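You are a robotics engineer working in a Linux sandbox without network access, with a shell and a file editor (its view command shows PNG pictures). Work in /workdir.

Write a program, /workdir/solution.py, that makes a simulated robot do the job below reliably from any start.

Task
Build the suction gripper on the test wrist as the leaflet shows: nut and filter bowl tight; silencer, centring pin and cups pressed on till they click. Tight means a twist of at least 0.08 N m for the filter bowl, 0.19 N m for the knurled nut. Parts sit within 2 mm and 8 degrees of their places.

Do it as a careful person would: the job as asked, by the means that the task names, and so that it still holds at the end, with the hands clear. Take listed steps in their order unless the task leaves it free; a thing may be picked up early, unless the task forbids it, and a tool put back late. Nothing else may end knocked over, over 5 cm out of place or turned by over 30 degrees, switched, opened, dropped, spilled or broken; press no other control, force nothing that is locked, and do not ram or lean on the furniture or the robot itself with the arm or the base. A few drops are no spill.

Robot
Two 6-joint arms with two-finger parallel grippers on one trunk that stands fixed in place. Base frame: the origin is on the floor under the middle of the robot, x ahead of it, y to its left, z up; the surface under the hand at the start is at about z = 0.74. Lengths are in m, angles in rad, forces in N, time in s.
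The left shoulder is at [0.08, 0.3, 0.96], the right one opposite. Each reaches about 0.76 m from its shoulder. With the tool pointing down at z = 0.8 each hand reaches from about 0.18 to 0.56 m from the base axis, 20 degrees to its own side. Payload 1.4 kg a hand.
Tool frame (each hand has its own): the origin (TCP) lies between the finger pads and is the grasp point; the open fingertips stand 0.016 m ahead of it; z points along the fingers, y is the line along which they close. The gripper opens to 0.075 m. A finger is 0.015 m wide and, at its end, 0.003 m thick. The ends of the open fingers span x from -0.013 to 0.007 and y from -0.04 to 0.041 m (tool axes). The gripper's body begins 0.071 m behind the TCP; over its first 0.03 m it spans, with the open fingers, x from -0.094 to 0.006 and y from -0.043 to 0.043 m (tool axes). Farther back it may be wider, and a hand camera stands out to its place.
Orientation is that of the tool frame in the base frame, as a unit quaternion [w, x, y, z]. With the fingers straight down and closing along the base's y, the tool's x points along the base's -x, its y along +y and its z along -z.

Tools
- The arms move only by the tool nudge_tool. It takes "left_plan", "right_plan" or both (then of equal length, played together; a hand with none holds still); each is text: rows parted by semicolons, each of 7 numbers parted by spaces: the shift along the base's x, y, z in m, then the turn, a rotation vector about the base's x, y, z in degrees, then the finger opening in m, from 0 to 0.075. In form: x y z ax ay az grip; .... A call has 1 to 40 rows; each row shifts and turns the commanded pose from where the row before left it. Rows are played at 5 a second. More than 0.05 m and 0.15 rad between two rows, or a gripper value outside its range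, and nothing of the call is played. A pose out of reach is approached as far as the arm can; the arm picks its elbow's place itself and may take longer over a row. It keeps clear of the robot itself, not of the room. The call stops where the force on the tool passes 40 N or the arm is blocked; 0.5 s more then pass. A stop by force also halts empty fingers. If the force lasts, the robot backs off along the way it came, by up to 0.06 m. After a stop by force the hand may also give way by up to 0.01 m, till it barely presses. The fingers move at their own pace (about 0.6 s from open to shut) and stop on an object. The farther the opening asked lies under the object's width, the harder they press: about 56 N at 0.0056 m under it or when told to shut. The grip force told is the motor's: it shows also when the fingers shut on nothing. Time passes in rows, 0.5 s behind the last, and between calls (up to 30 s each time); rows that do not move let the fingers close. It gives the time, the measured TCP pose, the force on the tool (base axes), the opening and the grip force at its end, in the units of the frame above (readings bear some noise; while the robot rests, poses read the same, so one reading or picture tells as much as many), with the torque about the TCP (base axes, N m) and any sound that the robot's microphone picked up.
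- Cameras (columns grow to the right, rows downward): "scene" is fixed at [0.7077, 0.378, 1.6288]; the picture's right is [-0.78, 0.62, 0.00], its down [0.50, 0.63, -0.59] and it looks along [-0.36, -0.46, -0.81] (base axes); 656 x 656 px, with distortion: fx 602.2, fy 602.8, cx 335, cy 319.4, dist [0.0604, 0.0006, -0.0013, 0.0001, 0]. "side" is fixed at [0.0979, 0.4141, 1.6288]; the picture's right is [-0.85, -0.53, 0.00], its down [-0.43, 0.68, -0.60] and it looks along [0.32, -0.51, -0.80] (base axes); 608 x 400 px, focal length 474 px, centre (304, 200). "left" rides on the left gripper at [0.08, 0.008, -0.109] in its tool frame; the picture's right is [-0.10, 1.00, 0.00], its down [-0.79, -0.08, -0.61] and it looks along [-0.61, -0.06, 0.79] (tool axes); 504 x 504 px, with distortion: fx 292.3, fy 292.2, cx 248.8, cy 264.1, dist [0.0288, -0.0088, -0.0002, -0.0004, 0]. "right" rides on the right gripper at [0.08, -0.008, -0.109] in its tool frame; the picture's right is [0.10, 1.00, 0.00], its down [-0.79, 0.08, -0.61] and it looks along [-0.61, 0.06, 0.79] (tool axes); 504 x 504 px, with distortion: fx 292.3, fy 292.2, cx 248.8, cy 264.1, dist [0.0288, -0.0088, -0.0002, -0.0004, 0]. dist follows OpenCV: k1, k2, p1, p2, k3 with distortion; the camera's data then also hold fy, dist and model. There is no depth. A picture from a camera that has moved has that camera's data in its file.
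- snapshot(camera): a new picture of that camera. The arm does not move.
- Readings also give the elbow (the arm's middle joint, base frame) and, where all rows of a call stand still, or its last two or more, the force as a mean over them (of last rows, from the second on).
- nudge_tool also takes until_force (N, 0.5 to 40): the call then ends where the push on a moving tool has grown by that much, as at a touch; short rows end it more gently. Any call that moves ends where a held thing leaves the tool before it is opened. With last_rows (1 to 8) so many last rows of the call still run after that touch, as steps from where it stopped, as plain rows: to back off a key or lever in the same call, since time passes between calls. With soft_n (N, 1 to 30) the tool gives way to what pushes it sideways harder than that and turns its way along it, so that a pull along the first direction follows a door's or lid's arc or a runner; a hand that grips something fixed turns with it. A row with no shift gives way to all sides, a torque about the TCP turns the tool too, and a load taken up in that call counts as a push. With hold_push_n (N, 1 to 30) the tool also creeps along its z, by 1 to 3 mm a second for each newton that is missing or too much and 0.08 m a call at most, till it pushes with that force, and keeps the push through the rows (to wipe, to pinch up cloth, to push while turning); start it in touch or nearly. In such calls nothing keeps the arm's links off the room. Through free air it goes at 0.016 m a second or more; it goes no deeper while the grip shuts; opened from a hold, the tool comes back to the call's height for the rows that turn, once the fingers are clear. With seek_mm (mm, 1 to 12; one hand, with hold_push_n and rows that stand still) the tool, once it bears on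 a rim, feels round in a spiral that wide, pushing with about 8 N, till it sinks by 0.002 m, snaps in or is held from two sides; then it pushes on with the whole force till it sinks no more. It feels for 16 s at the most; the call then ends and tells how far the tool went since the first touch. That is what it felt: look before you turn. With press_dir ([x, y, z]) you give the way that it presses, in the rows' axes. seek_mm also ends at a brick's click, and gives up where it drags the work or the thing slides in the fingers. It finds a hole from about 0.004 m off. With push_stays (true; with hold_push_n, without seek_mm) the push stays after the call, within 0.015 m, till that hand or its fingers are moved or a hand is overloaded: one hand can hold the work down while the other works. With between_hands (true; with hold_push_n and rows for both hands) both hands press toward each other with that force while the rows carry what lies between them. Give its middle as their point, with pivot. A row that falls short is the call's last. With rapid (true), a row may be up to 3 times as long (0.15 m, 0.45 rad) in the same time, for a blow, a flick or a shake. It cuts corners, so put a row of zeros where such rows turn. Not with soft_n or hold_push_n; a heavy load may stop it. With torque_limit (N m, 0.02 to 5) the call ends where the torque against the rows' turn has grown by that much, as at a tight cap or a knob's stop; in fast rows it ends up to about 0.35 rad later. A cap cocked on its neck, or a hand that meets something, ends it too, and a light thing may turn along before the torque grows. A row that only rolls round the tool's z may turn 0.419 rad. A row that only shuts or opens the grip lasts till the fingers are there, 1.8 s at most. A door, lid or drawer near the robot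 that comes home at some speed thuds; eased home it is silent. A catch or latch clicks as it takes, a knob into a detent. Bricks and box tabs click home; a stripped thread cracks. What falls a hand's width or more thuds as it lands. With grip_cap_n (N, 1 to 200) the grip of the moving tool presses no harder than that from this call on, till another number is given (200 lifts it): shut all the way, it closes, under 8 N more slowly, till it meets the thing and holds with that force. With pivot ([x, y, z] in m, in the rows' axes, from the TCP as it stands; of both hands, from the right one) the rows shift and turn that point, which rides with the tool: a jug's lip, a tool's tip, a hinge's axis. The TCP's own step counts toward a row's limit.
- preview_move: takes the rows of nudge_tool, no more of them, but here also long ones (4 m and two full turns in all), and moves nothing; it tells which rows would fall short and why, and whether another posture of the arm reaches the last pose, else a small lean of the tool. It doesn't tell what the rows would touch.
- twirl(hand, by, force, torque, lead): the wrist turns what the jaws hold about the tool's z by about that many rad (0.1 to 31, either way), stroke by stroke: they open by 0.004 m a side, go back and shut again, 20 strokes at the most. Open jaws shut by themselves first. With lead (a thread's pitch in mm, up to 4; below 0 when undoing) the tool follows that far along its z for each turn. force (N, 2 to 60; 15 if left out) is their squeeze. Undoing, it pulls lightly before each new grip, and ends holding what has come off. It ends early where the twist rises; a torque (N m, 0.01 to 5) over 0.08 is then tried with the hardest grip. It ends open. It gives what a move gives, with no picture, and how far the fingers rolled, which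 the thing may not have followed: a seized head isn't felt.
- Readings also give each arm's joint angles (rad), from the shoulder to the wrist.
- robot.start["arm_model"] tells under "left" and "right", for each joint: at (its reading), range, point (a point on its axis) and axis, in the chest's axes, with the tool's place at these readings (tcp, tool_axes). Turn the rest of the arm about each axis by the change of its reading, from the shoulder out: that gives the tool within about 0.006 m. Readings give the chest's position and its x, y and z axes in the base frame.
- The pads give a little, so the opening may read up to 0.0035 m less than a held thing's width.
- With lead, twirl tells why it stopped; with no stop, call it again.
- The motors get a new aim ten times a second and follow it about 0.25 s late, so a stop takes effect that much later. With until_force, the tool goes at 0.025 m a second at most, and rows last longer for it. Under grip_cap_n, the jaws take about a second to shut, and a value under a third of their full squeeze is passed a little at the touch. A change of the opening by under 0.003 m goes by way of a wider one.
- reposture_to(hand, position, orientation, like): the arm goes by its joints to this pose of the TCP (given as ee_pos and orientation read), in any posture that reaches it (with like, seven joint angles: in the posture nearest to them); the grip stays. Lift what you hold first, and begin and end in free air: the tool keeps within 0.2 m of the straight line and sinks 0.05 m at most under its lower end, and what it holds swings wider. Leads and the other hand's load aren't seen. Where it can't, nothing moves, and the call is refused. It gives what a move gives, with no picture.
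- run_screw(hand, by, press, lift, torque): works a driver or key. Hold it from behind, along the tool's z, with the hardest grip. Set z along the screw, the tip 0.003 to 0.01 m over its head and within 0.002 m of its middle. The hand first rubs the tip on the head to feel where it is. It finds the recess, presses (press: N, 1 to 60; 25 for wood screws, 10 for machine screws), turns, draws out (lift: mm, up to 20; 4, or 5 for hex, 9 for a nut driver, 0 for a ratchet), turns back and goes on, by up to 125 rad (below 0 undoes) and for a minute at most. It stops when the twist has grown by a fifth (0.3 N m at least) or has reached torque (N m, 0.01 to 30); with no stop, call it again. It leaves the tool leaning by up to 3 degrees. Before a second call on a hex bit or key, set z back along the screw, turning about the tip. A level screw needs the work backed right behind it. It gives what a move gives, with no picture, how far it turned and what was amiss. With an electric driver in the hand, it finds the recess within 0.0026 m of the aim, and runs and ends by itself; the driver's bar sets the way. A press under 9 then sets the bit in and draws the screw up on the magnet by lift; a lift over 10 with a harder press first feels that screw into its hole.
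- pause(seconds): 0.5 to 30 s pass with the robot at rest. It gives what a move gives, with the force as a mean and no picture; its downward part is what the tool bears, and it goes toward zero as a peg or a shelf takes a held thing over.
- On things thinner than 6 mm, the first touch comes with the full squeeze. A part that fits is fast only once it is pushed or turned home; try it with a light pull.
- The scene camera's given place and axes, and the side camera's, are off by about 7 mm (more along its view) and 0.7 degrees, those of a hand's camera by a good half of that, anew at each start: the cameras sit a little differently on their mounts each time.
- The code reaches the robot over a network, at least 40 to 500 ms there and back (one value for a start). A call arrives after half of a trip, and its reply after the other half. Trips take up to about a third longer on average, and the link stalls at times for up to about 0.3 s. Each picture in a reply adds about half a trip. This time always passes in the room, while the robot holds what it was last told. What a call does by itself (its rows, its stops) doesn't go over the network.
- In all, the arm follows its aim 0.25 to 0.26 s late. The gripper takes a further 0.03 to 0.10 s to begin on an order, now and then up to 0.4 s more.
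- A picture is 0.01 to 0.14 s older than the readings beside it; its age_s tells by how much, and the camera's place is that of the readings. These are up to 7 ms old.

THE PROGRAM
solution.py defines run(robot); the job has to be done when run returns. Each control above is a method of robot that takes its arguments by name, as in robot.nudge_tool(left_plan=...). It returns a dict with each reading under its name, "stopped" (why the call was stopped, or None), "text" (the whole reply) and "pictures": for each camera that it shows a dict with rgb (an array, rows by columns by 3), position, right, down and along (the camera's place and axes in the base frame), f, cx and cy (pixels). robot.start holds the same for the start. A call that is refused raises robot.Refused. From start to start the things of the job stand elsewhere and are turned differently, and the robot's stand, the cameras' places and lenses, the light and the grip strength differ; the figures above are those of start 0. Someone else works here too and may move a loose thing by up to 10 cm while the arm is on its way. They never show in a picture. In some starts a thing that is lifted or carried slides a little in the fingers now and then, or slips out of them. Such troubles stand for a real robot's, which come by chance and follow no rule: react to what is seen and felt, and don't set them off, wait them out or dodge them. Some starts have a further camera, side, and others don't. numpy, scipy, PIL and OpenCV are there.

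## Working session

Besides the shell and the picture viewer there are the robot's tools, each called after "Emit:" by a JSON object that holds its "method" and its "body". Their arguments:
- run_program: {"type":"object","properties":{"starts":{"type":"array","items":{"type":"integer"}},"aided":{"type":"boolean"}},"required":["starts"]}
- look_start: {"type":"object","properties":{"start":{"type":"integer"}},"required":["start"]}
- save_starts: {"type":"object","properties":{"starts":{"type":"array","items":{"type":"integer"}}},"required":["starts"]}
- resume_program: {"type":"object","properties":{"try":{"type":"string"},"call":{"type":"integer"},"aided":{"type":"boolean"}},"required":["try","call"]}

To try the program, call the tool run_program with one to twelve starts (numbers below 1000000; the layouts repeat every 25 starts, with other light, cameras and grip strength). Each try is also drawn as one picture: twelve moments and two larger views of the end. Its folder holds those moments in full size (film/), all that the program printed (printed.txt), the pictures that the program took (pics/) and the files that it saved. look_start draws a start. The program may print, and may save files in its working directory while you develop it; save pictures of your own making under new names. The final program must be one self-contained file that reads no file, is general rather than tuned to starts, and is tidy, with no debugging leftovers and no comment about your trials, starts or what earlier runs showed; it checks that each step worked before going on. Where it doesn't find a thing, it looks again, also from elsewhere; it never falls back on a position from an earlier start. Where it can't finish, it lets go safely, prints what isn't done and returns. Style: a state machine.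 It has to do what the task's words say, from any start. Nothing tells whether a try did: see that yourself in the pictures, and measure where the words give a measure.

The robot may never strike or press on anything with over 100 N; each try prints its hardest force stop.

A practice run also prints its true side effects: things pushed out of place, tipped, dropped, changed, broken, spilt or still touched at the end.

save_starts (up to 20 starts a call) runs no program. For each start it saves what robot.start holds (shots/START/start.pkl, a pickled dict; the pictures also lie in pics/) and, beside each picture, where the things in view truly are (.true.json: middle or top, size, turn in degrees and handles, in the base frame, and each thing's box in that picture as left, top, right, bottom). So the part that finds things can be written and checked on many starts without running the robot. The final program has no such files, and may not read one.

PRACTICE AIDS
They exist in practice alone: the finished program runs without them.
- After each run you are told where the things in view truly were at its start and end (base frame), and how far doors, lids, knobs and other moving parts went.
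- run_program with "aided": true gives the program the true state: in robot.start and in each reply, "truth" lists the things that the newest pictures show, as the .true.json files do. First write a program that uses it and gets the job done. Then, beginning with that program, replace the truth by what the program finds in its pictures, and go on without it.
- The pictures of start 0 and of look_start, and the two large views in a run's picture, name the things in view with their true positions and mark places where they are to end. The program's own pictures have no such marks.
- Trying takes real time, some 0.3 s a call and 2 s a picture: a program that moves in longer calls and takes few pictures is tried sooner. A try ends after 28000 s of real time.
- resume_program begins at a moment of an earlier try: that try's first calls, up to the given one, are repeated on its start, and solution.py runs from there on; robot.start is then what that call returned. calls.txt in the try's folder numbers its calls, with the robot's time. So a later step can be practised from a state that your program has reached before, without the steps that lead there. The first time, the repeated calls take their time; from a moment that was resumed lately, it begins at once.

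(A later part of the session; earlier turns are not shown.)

```bash
cd /workdir && cat src/85_skills.py src/87_screw.py
```

```text
# ---------------------------------------------------------------- handling

SEATED = spread((0.25, 0.25, 0.3), (0.2, 0.2, 0.7))
SEAT_SLACK = 2 * MM
GRASP_ERRORS = np.r_[1.8 * MM, 1.8 * MM, 1.3 * MM, 2.5 * DEG, 2.5 * DEG, 2.5 * DEG]
GATE_ERRORS = np.r_[0.55 * MM, 0.55 * MM, 2 * MM, 1.5 * DEG, 1.5 * DEG, 1.5 * DEG]
PECKS = np.array([(0, 0), (0, 0), (1, 0), (-1, 0), (0, 1), (0, -1), (1.8, 0), (-1.8, 0), (0.9, 1.5), (-0.9, -1.5)]) * MM
OVER_GATE, THROUGH_GATE = 3 * MM, 3.8 * MM


class Lost(Trouble):
    """The part isn't where it was thought to be."""


def nudge_of(part):
    """The covariance of a small step that a part on the table may have made."""
    step = spread((5, 5, 0.01), (0.01, 0.01, 8)) if stands(part.pose) else spread((5, 5, 2), (14, 14, 10))
    return about(part.shape.middle * UP, in_own_axes(part.pose, step))


def slide_of(part, size):
    """The covariance of a slide between the pads, which is mostly up or down."""
    upward, into_part = np.r_[part.pose[2, :3], 0, 0, 0] * 2 * size * MM, adjoint(inverse(part.local))
    step = about(PAD, spread(np.array([0.6, 0.4, 0.6]) * size, np.array([1, 3, 1]) * size))
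    return into_part @ step @ into_part.T + np.outer(upward, upward) + spread(0.2, (0.3, 0.3, 1.5))


class Bench(Cell):
    """The things that the hands can do. One arm works at a time, and the other is parked."""

    def __init__(self, robot):
        super().__init__(robot)
        self.arm, self.unseen, self.snags = self.arms[1], STUD_TOP * MM, []

    def obstacles(self, *without, further=()):
        return Obstacles(self.world, self.wrist, without, self.unseen, further, self.snags)

    def carrier_of(self, seat):
        return seat.base.part if seat.base else self.wrist

    def place_of(self, seat):
        carrier = self.carrier_of(seat)
        return carrier.pose @ seat.local if carrier else self.wrist.pose @ seat.nominal

    def unsettle(self):
        """The plates on the stud may have turned within their play."""
        for body in self.world.things():
            if body.seat and body.kind.period:
                body.doubt(spread((0.1, 0.1, 0), (0, 0, 0.7)))

    def travel(self, arm, pose, opening=None):
        if arm.hand.solve(pose)[1] < 0.02:
            raise Trouble("a place is out of reach")
        self.travel_to(arm, arm.hand.joints_for(pose), opening)

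    def travel_to(self, arm, joints, opening=None):
        shortfall, stations = find_way(arm, self.obstacles(), joints, max(arm.opening, opening or 0))
        if shortfall > 0.012:
            raise Trouble("there is no clear way")
        if stations:
            arm.follow(arm.legs(stations), grips=opening)

    def park(self, arm):
        joints = np.array([0.35 if arm.side == "right" else -0.35, -0.1, 1.95, 0.9, np.pi / 2, 0])
        if np.abs(arm.joints - joints).max() > 0.1:
            self.switch_to(arm)
            self.travel_to(arm, joints)

    def switch_to(self, arm):
        """A stop of one arm shifts the other's aim too, so that is set anew."""
        if arm is not self.arm:
            self.arm = arm
            arm.reset_aim()

    def use(self, arm):
        for other in self.arms:
            if other is not arm:
                self.park(other)
        self.switch_to(arm)

    def go_to_view(self, point, distance, turn=0.0, arms=None):
        """Brings a hand camera to bear on the point. Tells whether any can."""
        arms = arms or sorted(self.arms, key=lambda arm: arm is not self.arm)
        for further in (0, 0.04, 0.08):
            arm, pose = best_view(arms, self.obstacles(), point, distance + further, turn)
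            if arm:
                self.use(arm)
                self.travel(arm, pose, 0.0)
                return True
        return False

    def sight(self, part, search=False):
        """Looks at a part that should be at rest where it was last seen."""
        if self.look(self.arm, part, nudge_of(part), search=search) is False:
            raise Lost(f"the {part.kind.name} isn't where it was")

    def take(self, part, grasp):
        arm = self.arm
        arm.follow(arm.line(shifted(part.pose @ grasp, UP * 0.014)))
        self.sight(part)
        arm.follow(arm.line(part.pose @ grasp, 0.004))
        arm.trim(part.pose @ grasp, PAD, GRASP_ERRORS, 3)
        self.look(arm, part, nudge_of(part))
        arm.trim(part.pose @ grasp, PAD, 1.5 * GRASP_ERRORS, 2)
        if np.abs(arm.miss(part.pose @ grasp, PAD) / GRASP_ERRORS).max() > 2.5:
            raise Trouble(f"the hand doesn't get down to the {part.kind.name}")
        self.grip(part)
        self.lift()

    def grip(self, part):
        """Shuts the fingers, which centres the part between them and squares it to their pads."""
        arm = self.arm
        arm.relax(0.0)
        if not -5 * MM < arm.opening - part.kind.width < 3 * MM:
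            raise Lost(f"the fingers missed the {part.kind.name}")
        part.hand_over(arm.hand, np.zeros((6, 6)))
        part.doubt(in_own_axes(part.local, spread((0.3, 2, 0.3), (1.5, 0.5, 1.5))))
        across, own = part.local[1, :3], self.world.own(part)
        middle = UP * part.kind.heights[0]
        rates = [np.r_[across, np.cross(middle, across)] @ own, np.r_[0, 0, 0, np.cross(UP, across)] @ own]
        self.world.measure(np.array(rates), -np.array([apply(part.local, middle)[1], across[2]]),
                           np.diag([0.4 * MM, 0.6 * DEG]) ** 2)
        arm.semblance.follow(part, arm.camera)
        arm.load, arm.clicked = part, False

    def holds(self):
        return self.arm.load and self.arm.opening > self.arm.load.kind.width - 5 * MM

    def check_load(self, also=()):
        """Looks how the load lies in the fingers now. Tells of it as see does."""
        arm, part = self.arm, self.arm.load
        if not self.holds():
            raise Lost(f"the {part.kind.name} has left the fingers")
        part.doubt(spread(0.3, 0.6) if arm.touching else spread(0.1, 0.15))
        there = self.look(arm, part, slide_of(part, 1), also)
        return self.see(arm, self.picture, part, slide_of(part, 3)) if there is False else there

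    def let_go(self, parent):
        arm, part = self.arm, self.arm.load
        arm.relax()
        part.hand_over(parent, spread(1, 2))
        arm.set_grip(min(WIDE_OPEN, part.kind.width + 2 * RELEASE_GAP))
        arm.load = None
        self.lift()

    def lift(self):
        """Takes the hand up, and a load off the stud; by the shoulder alone where the arm can't reach that."""
        arm, length = self.arm, CLEAR
        if arm.load:
            x, y, z = arm.load.pose[:3, 3] - self.wrist.pose[:3, 3]
            length = max(length, (STUD_TOP * MM + APPROACH - z) * (np.hypot(x, y) < 0.008))
        pose = shifted(arm.hand.pose, UP * length) if length > CLEAR else arm.clear_of(arm.hand.pose)
        if arm.hand.solve(pose)[1] < 0.02:
            arm.inch(SHOULDER * -2 * length, 6)
        else:
            arm.follow(arm.line(pose, 0.007))

    def set_down(self, goal):
        arm, part, table = self.arm, self.arm.load, self.world.table
        rest = inverse(table.pose) @ goal
        self.travel(arm, shifted(goal, UP * 0.025) @ inverse(part.local))
        for height, pace in ((0.006, 0.006), (-0.004, 0.002)):
            self.check_load()
            arm.follow(arm.line(shifted(table.pose @ rest, UP * height) @ inverse(part.local), pace), touching=height < 0)
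        self.check_load()
        self.let_go(table)
        pose = frame(np.r_[part.local[:2, 3], rest[2, 3]], rotation(UP * yaw_of(part.local @ inverse(rest))) @ rest[:3, :3])
        part.visits = 0
        self.sight(self.place(part.kind, pose, 2, part))


class Insertion:
    """Takes a held part down into its seat."""

    def __init__(self, bench, seat, goal):
        self.bench, self.arm, self.seat, self.part = bench, bench.arm, seat, bench.arm.load
        self.yaw = yaw_of(inverse(bench.place_of(seat)) @ goal)
        self.pressed = False
        if seat.kind.period:
            self.yaw -= wrap(self.yaw, seat.kind.period)

    @property
    def origin(self):
        """The seat's frame, taken down to the foot of the test wrist."""
        place = self.bench.place_of(self.seat)
        return frame(place[:3, 3] - UP * self.seat.height, yaw=yaw_of(place) + self.yaw)

    @property
    def offset(self):
        return base_step(self.origin, self.part.pose)

    @property
    def point(self):
        return self.part.local[:3, 3]

    @property
    def seated(self):
        x, y, z = self.offset[:3]
        return np.hypot(x, y) < SEAT_SLACK and z < self.seat.rest + SEAT_SLACK and (self.pressed or not self.seat.clicks)

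    def assume(self, height, covariance):
        """Takes the part to be over its seat, at that height."""
        local = self.seat.local @ frame(UP * (height - self.seat.height), yaw=self.yaw)
        self.part.put(self.bench.carrier_of(self.seat), local, covariance)

    def locate(self):
        """Looks for the part once it is let go: in its seat, or caught on the way there. Tells whether it was seen."""
        bench, seat = self.bench, self.seat
        self.assume(seat.rest, SEATED + spread((0, 0, 0.7), 0))
        if bench.look(bench.arm, self.part, spread(2, 3)) and (self.pressed or self.part.fit.support > PLAIN):
            return True
        for gate in seat.gates[seat.gates < STUD_TOP * MM]:
            self.assume(gate, spread(1.5, (2, 2, 8)))
            if bench.see(bench.arm, bench.picture, self.part) and self.part.fit.support > PLAIN:
                return True
        return False

    def tool(self, height, shift=(0, 0), yaw=0.0):
        return shifted(self.origin @ frame(UP * height, yaw=yaw), np.r_[shift, 0]) @ inverse(self.part.local)

    def look(self):
        if self.arm.touching:
            self.bench.unsettle()
        return self.bench.check_load([self.seat.base.part] if self.seat.base else [])

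    def past(self, gate):
        """Looks whether the part is through the gate; if not, it is wiggled first."""
        self.look()
        if self.offset[2] > gate - THROUGH_GATE:
            self.wiggle(5)
            self.look()
        if self.offset[2] > gate - THROUGH_GATE:
            self.arm.relax()
        return self.offset[2] < gate - THROUGH_GATE or self.seat.clicks and self.arm.clicked

    def run(self):
        self.bench.travel(self.arm, self.tool(self.seat.gates[0] + APPROACH))
        self.arm.clicked = False
        if self.look() is False:
            raise Trouble(f"the {self.part.kind.name} has shifted in the fingers")
        self.enter(self.seat.gates[0])
        for gate in self.seat.gates[1:]:
            self.pass_gate(gate)
        self.lower()
        self.press_home()
        self.pressed = True

    def enter(self, gate):
        """Lines the part up in free air and lowers it by the shoulder alone, which keeps to a known arc."""
        arm = self.arm
        for peck in PECKS:
            arm.follow(arm.line(self.tool(gate + OVER_GATE + MM), 0.003))
            self.look()
            arc = arm.chain.rates(arm.joints, self.part.pose[:3, 3])[:3, 1]
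            outward = unit(arm.hand.pose[:2, 0] * -1)
            shift = peck @ np.array([outward, outward[::-1] * (-1, 1)]) + arc[:2] / arc[2] * (OVER_GATE + MM)
            arm.trim(self.tool(gate + OVER_GATE, shift), self.point, GATE_ERRORS)
            arm.inch(SHOULDER * (gate - 2 * THROUGH_GATE - self.offset[2]) / arc[2], 5, touching=True)
            if self.past(gate):
                return
            arm.follow(arm.line(self.tool(gate + 0.012), 0.005))
        raise Trouble(f"the {self.part.kind.name} doesn't go on")

    def wiggle(self, force, radius=0.025):
        """Bears down and circles with the wrist."""
        arm = self.arm
        rates = arm.chain.rates(arm.joints, self.part.pose[:3, 3])
        middle = arm.joints + arm.sag(arm.joints) + arm.friction.lead(SHOULDER) - force * rates[2] / STIFFNESS
        angles = np.arange(16) * np.pi / 4
        circle_ = np.zeros((16, 6))
        circle_[:, 3], circle_[:, 4] = radius * np.cos(angles), radius * np.sin(angles)
        arm.play([middle, *(middle + circle_), middle, middle], touching=True)

    def pass_gate(self, gate):
        """Goes on down a pin that already guides the part, to where its turn must match too."""
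        arm = self.arm
        for yaw in np.array([0, 0, 1.2, -1.2, 2.5, -2.5]) * DEG:
            arm.follow(arm.line(self.tool(gate + OVER_GATE, yaw=yaw), 0.005), touching=True)
            self.look()
            arm.follow(arm.line(self.tool(max(gate - 2 * THROUGH_GATE, self.seat.height - MM), yaw=yaw), 0.002), force=2)
            if self.past(gate):
                return
        raise Trouble(f"the {self.part.kind.name} doesn't go down")

    def lower(self):
        """Lowers the part till something carries it."""
        rest, before = self.seat.loose, np.inf
        while rest + 2 * MM < self.offset[2] < before - 4 * MM:
            before = self.offset[2]
            self.arm.follow(self.arm.line(self.tool(max(before - 10 * MM, rest - MM)), 0.003), force=1)
            self.look()

    def press_home(self):
        """Presses ever harder, till the part is down and, if it is to click, has clicked."""
        arm, seat = self.arm, self.seat
        for force in (3, 6, 10, 14, 18, 23, 28)[:None if seat.clicks else 3]:
            arm.follow([arm.hand.joints_for(self.tool(self.offset[2] - 2 * MM))] * 4, force=force)
            self.look()
            down = self.offset[2] < seat.loose + SEAT_SLACK
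            if arm.clicked if seat.clicks else down:
                return
            if not down and force <= 10:
                self.wiggle(force)
        if not down:
            raise Trouble(f"the {self.part.kind.name} doesn't go home")
# ---------------------------------------------------------------- screwing

TURN_GAP = 6 * MM
TURN_STEP = 10 * DEG
RUNNING_TWIST, SPARE_TWIST, WRIST_FRICTION = 0.25, 0.3, 0.08


class Screwing:
    """Turns a part that sits on its thread, stroke by stroke. The hand goes round the part's own axis."""

    def __init__(self, bench, seat):
        self.bench, self.seat, self.part = bench, seat, seat.part
        self.opening = self.part.kind.width + 2 * TURN_GAP
        self.arm, self.grasp, self.sweep, self.entry = self.longest_stroke(bench.arms)

    @property
    def left(self):
        """The thread's length that is still to go."""
        return self.part.local[2, 3] - self.seat.local[2, 3]

    @property
    def angle(self):
        """How far the hand stands clockwise from the start of its stroke."""
        return wrap(-yaw_of(self.arm.hand.pose @ inverse(self.grasp)) - self.sweep / 2) + self.sweep / 2

    @property
    def twist(self):
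        """The torque with which the part resists."""
        return self.arm.reply[self.arm.side + "_wrist_torque"][2]

    def tool(self, angle):
        return frame(self.part.pose[:3, 3], yaw=-angle) @ self.grasp

    def longest_stroke(self, arms):
        """The arm and the first grasp with which the hand gets the farthest round the part, that angle, and the one at
        which the hand has the most room to come and go."""
        kind, obstacles, best = self.part.kind, self.bench.obstacles(self.part), (0,)
        top, yaws = frame(self.part.pose[:3, 3]), np.arange(17, -18, -1) * TURN_STEP
        bottom = shifted(top, -UP * self.left)
        for arm, tilt in itertools.product(arms, np.arange(0, 46, 5) * DEG):
            grasps = np.array([grasp_frame(yaw, tilt, kind.heights[0]) for yaw in yaws])
            free = np.minimum(arm.hand.solve(top @ grasps)[1], arm.hand.solve(bottom @ grasps)[1]) > JOINT_ROOM + 0.03
            if free.sum() - 5 * tilt <= best[0]:
                continue
            free[free] = [cramp(obstacles, kind, pose, TURN_GAP) < 1.2 for pose in bottom @ grasps[free]]
            room = arm.hand.solve(np.array([arm.clear_of(pose) for pose in top @ grasps]))[1]
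            for run in np.split(np.arange(len(yaws)), np.flatnonzero(np.diff(free)) + 1):
                if free[run[0]] and len(run) > max(3, best[0] + 5 * tilt) and room[run].max() > JOINT_ROOM:
                    entry = np.argmax(np.minimum(room[run], 0.2) - 0.01 * np.abs(yaws[run] - yaws[run].mean()))
                    best = (len(run) - 5 * tilt, arm, grasps[run[0]], (len(run) - 1) * TURN_STEP, entry * TURN_STEP)
        if not best[0]:
            raise Trouble(f"no hand has room to turn the {kind.name}")
        return best[1:]

    def arc(self, angle, pace):
        """Rows of joints that take the hand round to the angle, by about pace a row."""
        hand, start = self.arm.hand, self.angle
        shares = eased(int(abs(angle - start) / pace) + 2)
        poses = np.array([self.tool(start + share * (angle - start)) for share in shares])
        joints = hand.solve(poses)[0]
        first, last = self.arm.joints - hand.solve(self.tool(start))[0], hand.joints_for(poses[-1]) - joints[-1]
        return list(joints + np.outer((1 - shares) ** 3, first) + np.outer(shares, last))

    def run(self):
        arm = self.arm
        self.bench.use(arm)
        self.bench.travel(arm, arm.clear_of(self.tool(self.entry)), self.opening)
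        self.bench.look(arm, self.part)
        arm.follow(arm.line(self.tool(self.entry), 0.006))
        strokes = int(1.5 * (self.seat.loose - self.seat.height) / self.seat.lead * 2 * np.pi / self.sweep) + 3
        tight = any(not self.stroke() and self.tighten() for _ in range(strokes))
        arm.follow(self.arc(self.entry, 9 * DEG))
        self.bench.lift()
        if not tight:
            raise Trouble(f"the {self.part.kind.name} doesn't get tight")

    def stroke(self):
        """Turns the part as far as the hand can; False if it resisted."""
        self.take_hold(0.0)
        self.turn(self.angle + DEG, DEG)
        near = self.left < 1.5 * MM + self.seat.lead
        free = self.turn(self.sweep, 7 * DEG, torque_limit=RUNNING_TWIST * (1 if near else 2)) and self.twist < RUNNING_TWIST
        self.release()
        return free

    def tighten(self):
        """Leads the hand on by an angle that the soft wrist turns into a known twist. The part is tight if it bears
        that three times running, at the end of its thread."""
        self.take_hold(max(self.sweep / 2 - 0.3, 0))
        twists, borne = [], 0.0
        while len(twists) < 3 or len(twists) < 9 and 0.04 < borne < self.seat.torque + 0.08:
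            self.turn(self.angle + (self.seat.torque + SPARE_TWIST) / STIFFNESS[5], 0.02)
            twists.append(self.twist - WRIST_FRICTION)
            borne = np.mean(twists[-3:])
        self.release()
        return borne > self.seat.torque + 0.02 and self.left < SEAT_SLACK

    def take_hold(self, angle):
        arm = self.arm
        arm.follow(self.arc(angle, 9 * DEG))
        self.bench.look(arm, self.part, spread((0.01, 0.01, 1.5), 0.01))
        arm.trim(self.tool(angle), PAD, 1.5 * GRASP_ERRORS, 2)
        arm.relax(0.0)
        if abs(arm.opening - self.part.kind.width) > 4 * MM:
            raise Trouble(f"the fingers missed the {self.part.kind.name}")

    def release(self):
        self.arm.relax(self.opening)
        self.bench.unsettle()

    def turn(self, angle, pace, **options):
        """Turns on to the angle; False if the twist ended that early."""
        start = self.angle
        try:
            self.arm.follow(self.arc(angle, pace), force=1.5, **options)
        except Stopped:
            return False
        finally:
            advance = max(self.angle - start, 0) / (2 * np.pi) * self.seat.lead
            self.part.local = shifted(self.part.local, -UP * min(advance, max(self.left, 0)))
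            self.part.doubt(spread((0, 0, 0.25 * advance / MM), 0))
        return True
```

```bash
cd /workdir && cat src/80_cell.py src/75_seats.py src/50_world.py
```

```text
# ---------------------------------------------------------------- seeing

GONE, SEEN, FOUND, PLAIN = 0.22, 0.36, 0.41, 0.46
NEAR = 0.37
ROUGH = [RACK, BOARD]
RACK_PLACE = (0.214, 0.02, 0)


class Cell:
    """The robot at its bench, and what its hand cameras tell of the things on it."""

    def __init__(self, robot):
        self.robot, self.world = robot, World()
        self.arms = [Arm(robot, self.world, side) for side in ("left", "right")]
        self.wrist, self.toppled, self.hints = None, set(), []
        for arm in self.arms:
            self.see_fingers(arm, Picture(robot.start["pictures"][arm.side]))

    def bodies(self, kind):
        return [body for body in self.world.things() if body.kind is kind]

    def loose(self, kind=None):
        """The parts that stand or lie on the table, the surest first."""
        return sorted((body for body in self.world.things() if body.parent is self.world.table
                       and body.kind in ([kind] if kind else PARTS)), key=lambda body: -body.merit - body.sure)

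    def missing(self):
        return [kind for kind in PARTS if sum(body.sure for body in self.bodies(kind)) < kind.count]

    def unsure(self):
        """The loose parts that are worth another look."""
        return [part for part in self.loose() if part.visits < 2 and (not part.sure or part.right_way < 0.8)]

    def forget(self, body):
        body.known = False
        if body.sure:
            self.toppled.add(body.kind)
            self.hints.append(np.r_[body.pose[:2, 3], TABLE])

    def screens(self, arm, without=None):
        view = inverse(arm.camera.pose)
        return [(body.shape, view @ body.pose) for body in self.world.things() + [other.hand for other in self.arms]
                if body is not without]

    def see_fingers(self, arm, picture):
        fit = find(picture, [(arm.hand.shape, np.eye(4))], *self.world.expect(arm.hand, arm.camera),
                   self.screens(arm, arm.hand))
        if fit.support > 0.58:
            self.world.learn(arm.hand, arm.camera, fit)

    def see(self, arm, picture, body, slip=None):
        """Fits a known body in the picture: True if it is there, False if not, None if the picture can't tell.

        slip is the covariance of a step that it may or may not have made.
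        """
        seen = arm.semblance if body is arm.load else body
        guess, covariance = self.world.expect(seen, arm.camera)
        if picture.shows(apply(guess, body.shape.corners)).mean() < 0.1:
            return None
        model, screens = [(body.shape, np.eye(4))], self.screens(arm, body)
        fit = find(picture, model, guess, covariance, screens)
        if slip is not None:
            other = find(picture, model, guess, covariance + slip, screens, most=3)
            if other.support > max(fit.support + 0.06, SEEN) and other.count > 0.7 * fit.count:
                body.doubt(slip)
                fit = other
        body.fit = fit
        if fit.count < 30:
            return None
        if fit.support < SEEN or fit.weakest < GONE or fit.surprise > 30:
            return False
        self.world.learn(seen, arm.camera, fit, trusted=body.kind not in ROUGH)
        return True

    def review(self, arm, picture, body):
        """Sees a landmark, and keeps count of whether a loose part is still where it was."""
        there = self.see(arm, picture, body)
        if there is None or body not in self.loose():
            return
        if there:
            body.sure, body.hits, body.merit = True, min(body.hits + 1, 3), 0.7 * body.merit + 0.3 * body.fit.support
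            if body.kind in self.toppled & PLAIN_TUBES.keys() and body.fit.support > PLAIN:
                self.tell_ends(picture, body)
        elif np.linalg.norm(body.fit.pose[:3, 3]) < NEAR and body.fit.count > 70:
            body.hits -= 4 if body.fit.support < GONE else 1
            if body.hits < 0:
                self.forget(body)

    def tell_ends(self, picture, tube):
        """Adds up what pictures say about which end of a tube is which."""
        evidence = tube.right_way + right_way_round(picture, tube.kind, tube.fit.pose)
        if evidence < 0:
            self.place(tube.kind, tube.local @ tube.kind.flip, 1, tube)
        tube.right_way = min(abs(evidence), 2)

    def look(self, arm, part=None, slip=None, also=(), search=False):
        """Takes a picture and fits the landmarks in it, then the part. Tells of the part as see does."""
        self.picture = picture = arm.picture()
        marks = [body for body in self.world.things() if body is not part and (
            search if body.kind in ROUGH else body.parent is self.world.table or body.seat and body.kind.period or body in also)]
        marks.sort(key=lambda body: (body.kind is not WRIST and not body.sure, body.kind in ROUGH, -body.shape.size))
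        for body in marks:
            self.review(arm, picture, body)
        there = part and self.see(arm, picture, part, slip)
        if search:
            self.discover_fixtures(arm)
        if search and self.wrist:
            self.discover(arm)
        return there

    def on_bench(self, x, y):
        """Whether a loose part may be there: beside the test wrist, and not under the leaflet."""
        free = (np.abs(x - self.wrist.local[0, 3] + 0.02) < 0.3) & (np.abs(y - self.wrist.local[1, 3] - 0.025) < 0.405)
        for board in self.bodies(BOARD):
            across, back, _ = apply(inverse(board.local), np.stack([x.ravel(), y.ravel(), 0 * x.ravel()], 1)).T
            free &= ((np.abs(across) > 0.216) | (back < -0.005)).reshape(x.shape)
        return free

    def search(self, arm, region, distance):
        view, rates = self.world.relation(self.world.table, arm.camera)
        return Search(self.picture, view, rates @ self.world.covariance @ rates.T, self.screens(arm), region, distance)

    def discover_fixtures(self, arm):
        """Searches the last picture for the test wrist, with the rack bolted down beside it, and the leaflet behind."""
        if not self.wrist:
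            self.wrist = self.discover_fixture(arm, WRIST, lambda x, y: (x > 0.25) & (x < 0.7), 0.55)
            if not self.wrist:
                return
            Body(self.world, RACK, self.wrist, frame(RACK_PLACE), spread((6, 6, 0.2), (0.1, 0.1, 1)))
        ahead, left = self.wrist.local[:2, 3]
        if not self.bodies(BOARD):
            self.discover_fixture(arm, BOARD, lambda x, y: (np.abs(x - ahead - 0.2) < 0.12) & (np.abs(y - left) < 0.2), 0.8)

    def discover_fixture(self, arm, kind, region, distance):
        search = self.search(arm, region, distance)
        for pose in search.propose(templates_of(kind)[0]):
            body = self.place(kind, pose, 30)
            fit = find(self.picture, [(body.shape, np.eye(4))], *self.world.expect(body, arm.camera), search.screens, 4)
            body.known = fit.weakest > FOUND and fit.count > 0.5 * len(kind.shape.edges)
            if body.known:
                self.world.learn(body, arm.camera, fit, trusted=False)
                return body

    def discover(self, arm):
        """Searches the last picture for what is missing, large things first, and for what looks like it."""
        missing = self.missing()
        if not missing:
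            return
        search = self.search(arm, self.on_bench, NEAR)
        small = [kind for kind in PARTS if not kind.period and (kind in missing or kind.colour in ("white", "steel"))]
        for kinds in ([kind for kind in missing if kind.period], small):
            finds = [Find(search, template, pose) for kind in kinds
                     for template in templates_of(kind)[:None if kind in self.toppled and kind in missing else 1]
                     for pose in search.propose(template)]
            for found in sorted(finds, key=lambda found: -found.merit - 0.05 * stands(found.pose)):
                if found.merit > FOUND and (found.cover & search.free).sum() > 0.4 * found.cover.sum():
                    body = self.place(found.kind, found.pose, 30)
                    fit = Fit(self.picture, [(body.shape, np.eye(4))], *self.world.expect(body, arm.camera),
                              search.screens, found.fitted, (1.3, 0.9))
                    self.world.learn(body, arm.camera, fit, trusted=False)
                    body.merit, search.free = found.merit, search.free & ~found.cover

    def place(self, kind, pose, doubt, body=None):
        """A body at a pose on the table, within doubt (mm). Beside a fixture it may rest on that."""
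        if not body:
            spares = [node for node in self.world.nodes if isinstance(node, Body) and not node.known]
            body = spares[0] if spares else Body(self.world, kind, None, pose, np.zeros((6, 6)))
            body.sure, body.hits, body.visits = False, 0, 0
        beside = kind not in FIXTURES and any(
            other.shape.distance(apply(inverse(other.pose) @ self.world.table.pose @ pose, kind.shape.corners)).min() < 0.004
            for other in self.bodies(WRIST) + self.bodies(RACK))
        lying = abs(pose[2, 2]) < 0.99
        tilt = 12 if lying and beside else 5 if lying else 0.15
        errors = spread((doubt, doubt, 3 if beside else 1 if lying else 0.2), (tilt, tilt, 1.5 + doubt / 4))
        body.kind, body.seat, body.right_way = kind, None, float(kind not in self.toppled & PLAIN_TUBES.keys())
        body.put(self.world.table, pose, about(kind.shape.middle * UP, in_own_axes(pose, errors)))
        return body
# ---------------------------------------------------------------- the leaflet

STUD_TOP = 145
APPROACH = 0.016


class Seat:
    """A part's place in the gripper, on the part of a base seat or on the test wrist.

    Heights are in mm over the foot of the test wrist: the final one, the gates, where the part's underside meets a pin
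    or a hole's rim on the way down, and the one at which it is let go to drop or to be screwed the rest of the way.
    """

    def __init__(self, kind, height, gates, base=None, at=(0, 0), loose=None, lead=0.0, torque=0.0, clicks=False):
        self.kind, self.base, self.lead, self.torque, self.clicks = kind, base, lead * MM, torque, clicks
        self.height, self.loose, self.gates = height * MM, (loose or height) * MM, np.array(gates) * MM
        self.local = frame(np.r_[np.array(at) * MM, self.height - (base.height if base else 0)])
        self.nominal = base.nominal @ self.local if base else self.local
        self.rest, self.rise = self.loose if torque else self.height, self.gates[0] - self.loose + APPROACH
        self.part, self.done = None, False


def leaflet():
    """The seats in the order in which they are filled."""
    coupling = Seat(COUPLING, 55, [STUD_TOP, 62.7], loose=56.5)
    ejector = Seat(EJECTOR, 67, [STUD_TOP, 74], coupling)
    element = Seat(ELEMENT, 94.5, [110.8], ejector, FILTER_PLACE)
    cartridge = Seat(CARTRIDGE, 75.3, [89], ejector, NOZZLE_PLACE)
    bowl = Seat(BOWL, 89, [114.5], ejector, FILTER_PLACE, loose=94, lead=1.5, torque=0.08)
    silencer = Seat(SILENCER, 89, [105], cartridge, clicks=True)
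    manifold = Seat(MANIFOLD, 89, [STUD_TOP, 96], ejector)
    stems = [Seat(STEM, 91, [101], manifold, place) for place in STEM_PLACES]
    keeper = Seat(KEEPER, 104.4, [STUD_TOP, 126], manifold)
    nut = Seat(NUT, 112, [STUD_TOP], loose=120, lead=1.25, torque=0.19)
    cups = [Seat(CUP, 127, [135.5], stem, clicks=True) for stem in stems]
    pin = Seat(PIN, 137, [STUD_TOP], clicks=True)
    return [coupling, ejector, element, cartridge, bowl, silencer, manifold, *stems, keeper, nut, pin, *cups]
# ---------------------------------------------------------------- the world model

FIT_FLOOR = spread(0.12, 0.15)
SIZE_ERROR, MODEL_ERROR, MODEL_SWING = 0.001, 0.003, 0.6 * MM


def depth_error(shape, pose, angle):
    """The step along the line of sight that makes a shape at this pose in a camera look smaller by an angle."""
    ray = shape.middle - inverse(pose)[:3, 3]
    return np.r_[ray * np.linalg.norm(ray) * angle / shape.size, 0, 0, 0]


class World:
    """One Kalman filter over the errors of both arms, of their cameras and of every known thing's pose."""

    def __init__(self):
        self.covariance = np.zeros((0, 0))
        self.nodes = []
        self.table = Body(self, None, None, frame(UP * TABLE), spread((0, 0, 2), 0))

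    def join(self, node, covariance):
        node.states = slice(len(self.covariance), len(self.covariance) + len(covariance))
        self.covariance = block_diag(self.covariance, covariance)
        self.nodes.append(node)

    def things(self):
        return [node for node in self.nodes if getattr(node, "kind", None) and node.known]

    def relation(self, body, viewer):
        """The body's pose as seen from the viewer, and how the filter's states move it."""
        pose = body.pose
        return inverse(viewer.pose) @ pose, adjoint(inverse(pose)) @ (body.rates() - viewer.rates())

    def expect(self, body, viewer):
        """The body's pose in a camera, and the covariance with which a fit will scatter round it."""
        pose, rates = self.relation(body, viewer)
        depth = depth_error(body.shape, pose, SIZE_ERROR)
        return pose, rates @ self.covariance @ rates.T + FIT_FLOOR + np.outer(depth, depth)

    def learn(self, body, viewer, fit, trusted=True):
        """Takes in a fit that began from what expect gave. If it isn't trusted, it corrects that body alone."""
        pose, rates = self.relation(body, viewer)
        before = self.expect(body, viewer)[1]
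        gain = self.covariance @ rates.T @ np.linalg.inv(before)
        spared = (1 - self.own(body).sum(0)) * (not trusted)
        self.correct(gain @ step_between(pose, fit.pose) * (1 - spared),
                     gain @ (before - fit.covariance) @ gain.T * (1 - np.outer(spared, spared)))

    def measure(self, rates, miss, noise):
        """Takes in that some mix of the states is off by miss."""
        gain = self.covariance @ rates.T @ np.linalg.inv(rates @ self.covariance @ rates.T + noise)
        self.correct(gain @ miss, gain @ rates @ self.covariance)

    def correct(self, step, certainty):
        self.covariance = self.covariance - (certainty + certainty.T) / 2
        for node in self.nodes:
            node.correct(step[node.states])

    def transform(self, node, rates, noise):
        """Makes the node's errors a mix of the present states, plus fresh noise."""
        self.covariance[node.states] = rates @ self.covariance
        self.covariance[:, node.states] = self.covariance @ rates.T
        self.covariance[node.states, node.states] += noise

    def own(self, node):
        return np.eye(node.states.stop - node.states.start, len(self.covariance), node.states.start)


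class Body:
    """A frame that rides on a parent: the table, a hand or the test wrist."""

    def __init__(self, world, kind, parent, local, covariance):
        self.world, self.kind, self.parent, self.local = world, kind, parent, local
        self.known, self.sure, self.seat = True, False, None
        self.hits, self.visits, self.merit, self.right_way = 0, 0, 0.0, 1.0
        world.join(self, covariance)

    @property
    def pose(self):
        return self.parent.pose @ self.local if self.parent else self.local

    @property
    def shape(self):
        standing = self.kind is RACK or self.parent is self.world.table and self.local[2, 2] > 0.99
        return self.kind.standing if standing else self.kind.shape

    def rates(self):
        rates = self.parent.rates() if self.parent else np.zeros((6, len(self.world.covariance)))
        rates[:, self.states] += adjoint(self.pose)
        return rates

    def correct(self, step):
        self.local = nudged(self.local, step)

    def hand_over(self, parent, noise):
        """From now on the body rides on another parent."""
        self.local, rates = self.world.relation(self, parent)
        self.parent = parent
        self.world.transform(self, rates, noise)

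    def put(self, parent, local, covariance):
        """Forgets what was known of the body's pose."""
        self.parent, self.local, self.known = parent, local, True
        self.world.transform(self, 0 * self.world.own(self), covariance)

    def doubt(self, noise):
        self.world.covariance[self.states, self.states] += noise


class Semblance(Body):
    """Where a held part seems to be: its model's small faults shift it alike in every picture from that hand."""

    def __init__(self, world):
        super().__init__(world, None, None, np.eye(4), np.zeros((6, 6)))

    @property
    def shape(self):
        return self.parent.shape

    def follow(self, part, camera):
        shape = part.shape
        depth = depth_error(shape, inverse(camera.pose) @ part.pose, MODEL_ERROR)
        swing = np.r_[0, 0, 0, part.local[1, :3]] * MODEL_SWING / shape.size
        self.put(part, np.eye(4), np.outer(depth, depth) + about(shape.middle, np.outer(swing, swing)))


class Hand:
    """The true tool frame. The arm's stand is a little off, and each joint lies off its reading by an offset, a slack
    that changes as it moves, play that trails its last motion or follows the hand's weight, and sag."""

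    SLACK = np.array([0.08, 0.08, 0.08, 0.07, 0.07, 0.08]) * DEG
    USUAL = np.array([[0, 0.35, 0.1, 0, 0, 0.5], [0] * 6, [-0.11, -0.02, -0.01, -0.07, -0.08, -0.09],
                      [0, 0, 0, 0.03, 0.16, 0], [0, 0.33, 0, 0.34, 0.6, 0]]) * DEG
    DOUBT = np.array([[0.8, 0.4, 0.6, 2.6, 2.1, 2.8], SLACK / DEG, [0.04, 0.03, 0.03, 0.04, 0.04, 0.05],
                      [0, 0, 0, 0.05, 0.05, 0], [0, 0.2, 0.15, 0.2, 0.25, 0]]) * DEG
    PLAY = 0.004

    def __init__(self, world, chain, joints):
        self.world, self.chain, self.joints = world, chain, TOOL_DOWN
        self.errors, self.play, self.shape = self.USUAL.copy(), np.zeros(6), None
        self.stand = Body(world, None, None, frame(chain.root, rotation((0, -0.85 * DEG, 0))),
                          spread((10, 2.5, 3), (0.2, 0.35, 0.01)))
        world.join(self, np.diag(self.DOUBT.ravel() ** 2))
        self.correct(np.zeros(self.errors.size))
        tool = frame(self.pose[:3, 3])
        world.measure((adjoint(inverse(tool)) @ self.rates())[:3], chain.pose(TOOL_DOWN)[:3, 3] - tool[:3, 3],
                      np.eye(3) * (4 * MM) ** 2)
        self.move(joints)

    def causes(self, joints, play):
        pose, points, directions = self.chain.forward(joints)
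        levers = -np.cross(directions, apply(pose, (-0.04, 0, -0.1)) - points)[:, 2]
        return np.array([np.ones(6), np.ones(6), play, np.tanh(levers / 0.01), levers / (1, 0.4, 0.3, 0.1, 0.1, 1)])

    def play_after(self, joints):
        return np.clip(self.play + 2 * (joints - self.joints) / self.PLAY, -1, 1)

    def bend(self, joints):
        """How far the joints will lie off their readings once they have gone straight to these."""
        return (self.causes(joints, self.play_after(joints)) * self.errors).sum(0)

    def poses_at(self, joints):
        """About where the tool is for each of many readings."""
        return self.askew @ self.chain.pose(joints + self.bent)

    def solve(self, poses):
        """About what readings belong to each of many tool poses, and the room that they leave."""
        return self.chain.solve(inverse(self.askew) @ poses, self.bent)

    def joints_for(self, pose):
        exact = self.chain.solve(inverse(self.askew) @ pose)[0]
        return exact - self.bend(exact - self.bend(exact - self.bent))

    def move(self, joints):
        keep = np.ones(self.errors.shape)
        keep[1] = np.exp(-np.abs(joints - self.joints).sum() - 10 * np.minimum(np.abs(joints - self.joints), 0.01))
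        noise = np.zeros(self.errors.shape)
        noise[1] = (1 - keep[1] ** 2) * self.SLACK ** 2
        self.world.transform(self, keep.reshape(-1, 1) * self.world.own(self), np.diag(noise.ravel()))
        self.play, self.joints, self.errors = self.play_after(joints), joints, self.errors * keep
        self.correct(np.zeros(self.errors.size))

    def strain(self, amount):
        """Forgets the slack: a load has bent the arm, or has let it go."""
        keep, noise = np.ones(self.errors.shape), np.zeros(self.errors.shape)
        keep[1], noise[1] = 0, (amount * self.SLACK) ** 2
        self.world.transform(self, keep.reshape(-1, 1) * self.world.own(self), np.diag(noise.ravel()))
        self.correct((self.errors * (keep - 1)).ravel())

    def rates(self):
        twists = adjoint(self.askew) @ self.chain.rates(self.joints + self.bent, np.zeros(3))
        rates = self.stand.rates()
        rates[:, self.states] = np.hstack([twists * cause for cause in self.causes(self.joints, self.play)])
        return rates

    def correct(self, step):
        self.errors = self.errors + step.reshape(self.errors.shape)
        self.askew, self.bent = self.stand.pose @ frame(-self.chain.root), self.bend(self.joints)
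        self.pose = self.poses_at(self.joints)
```

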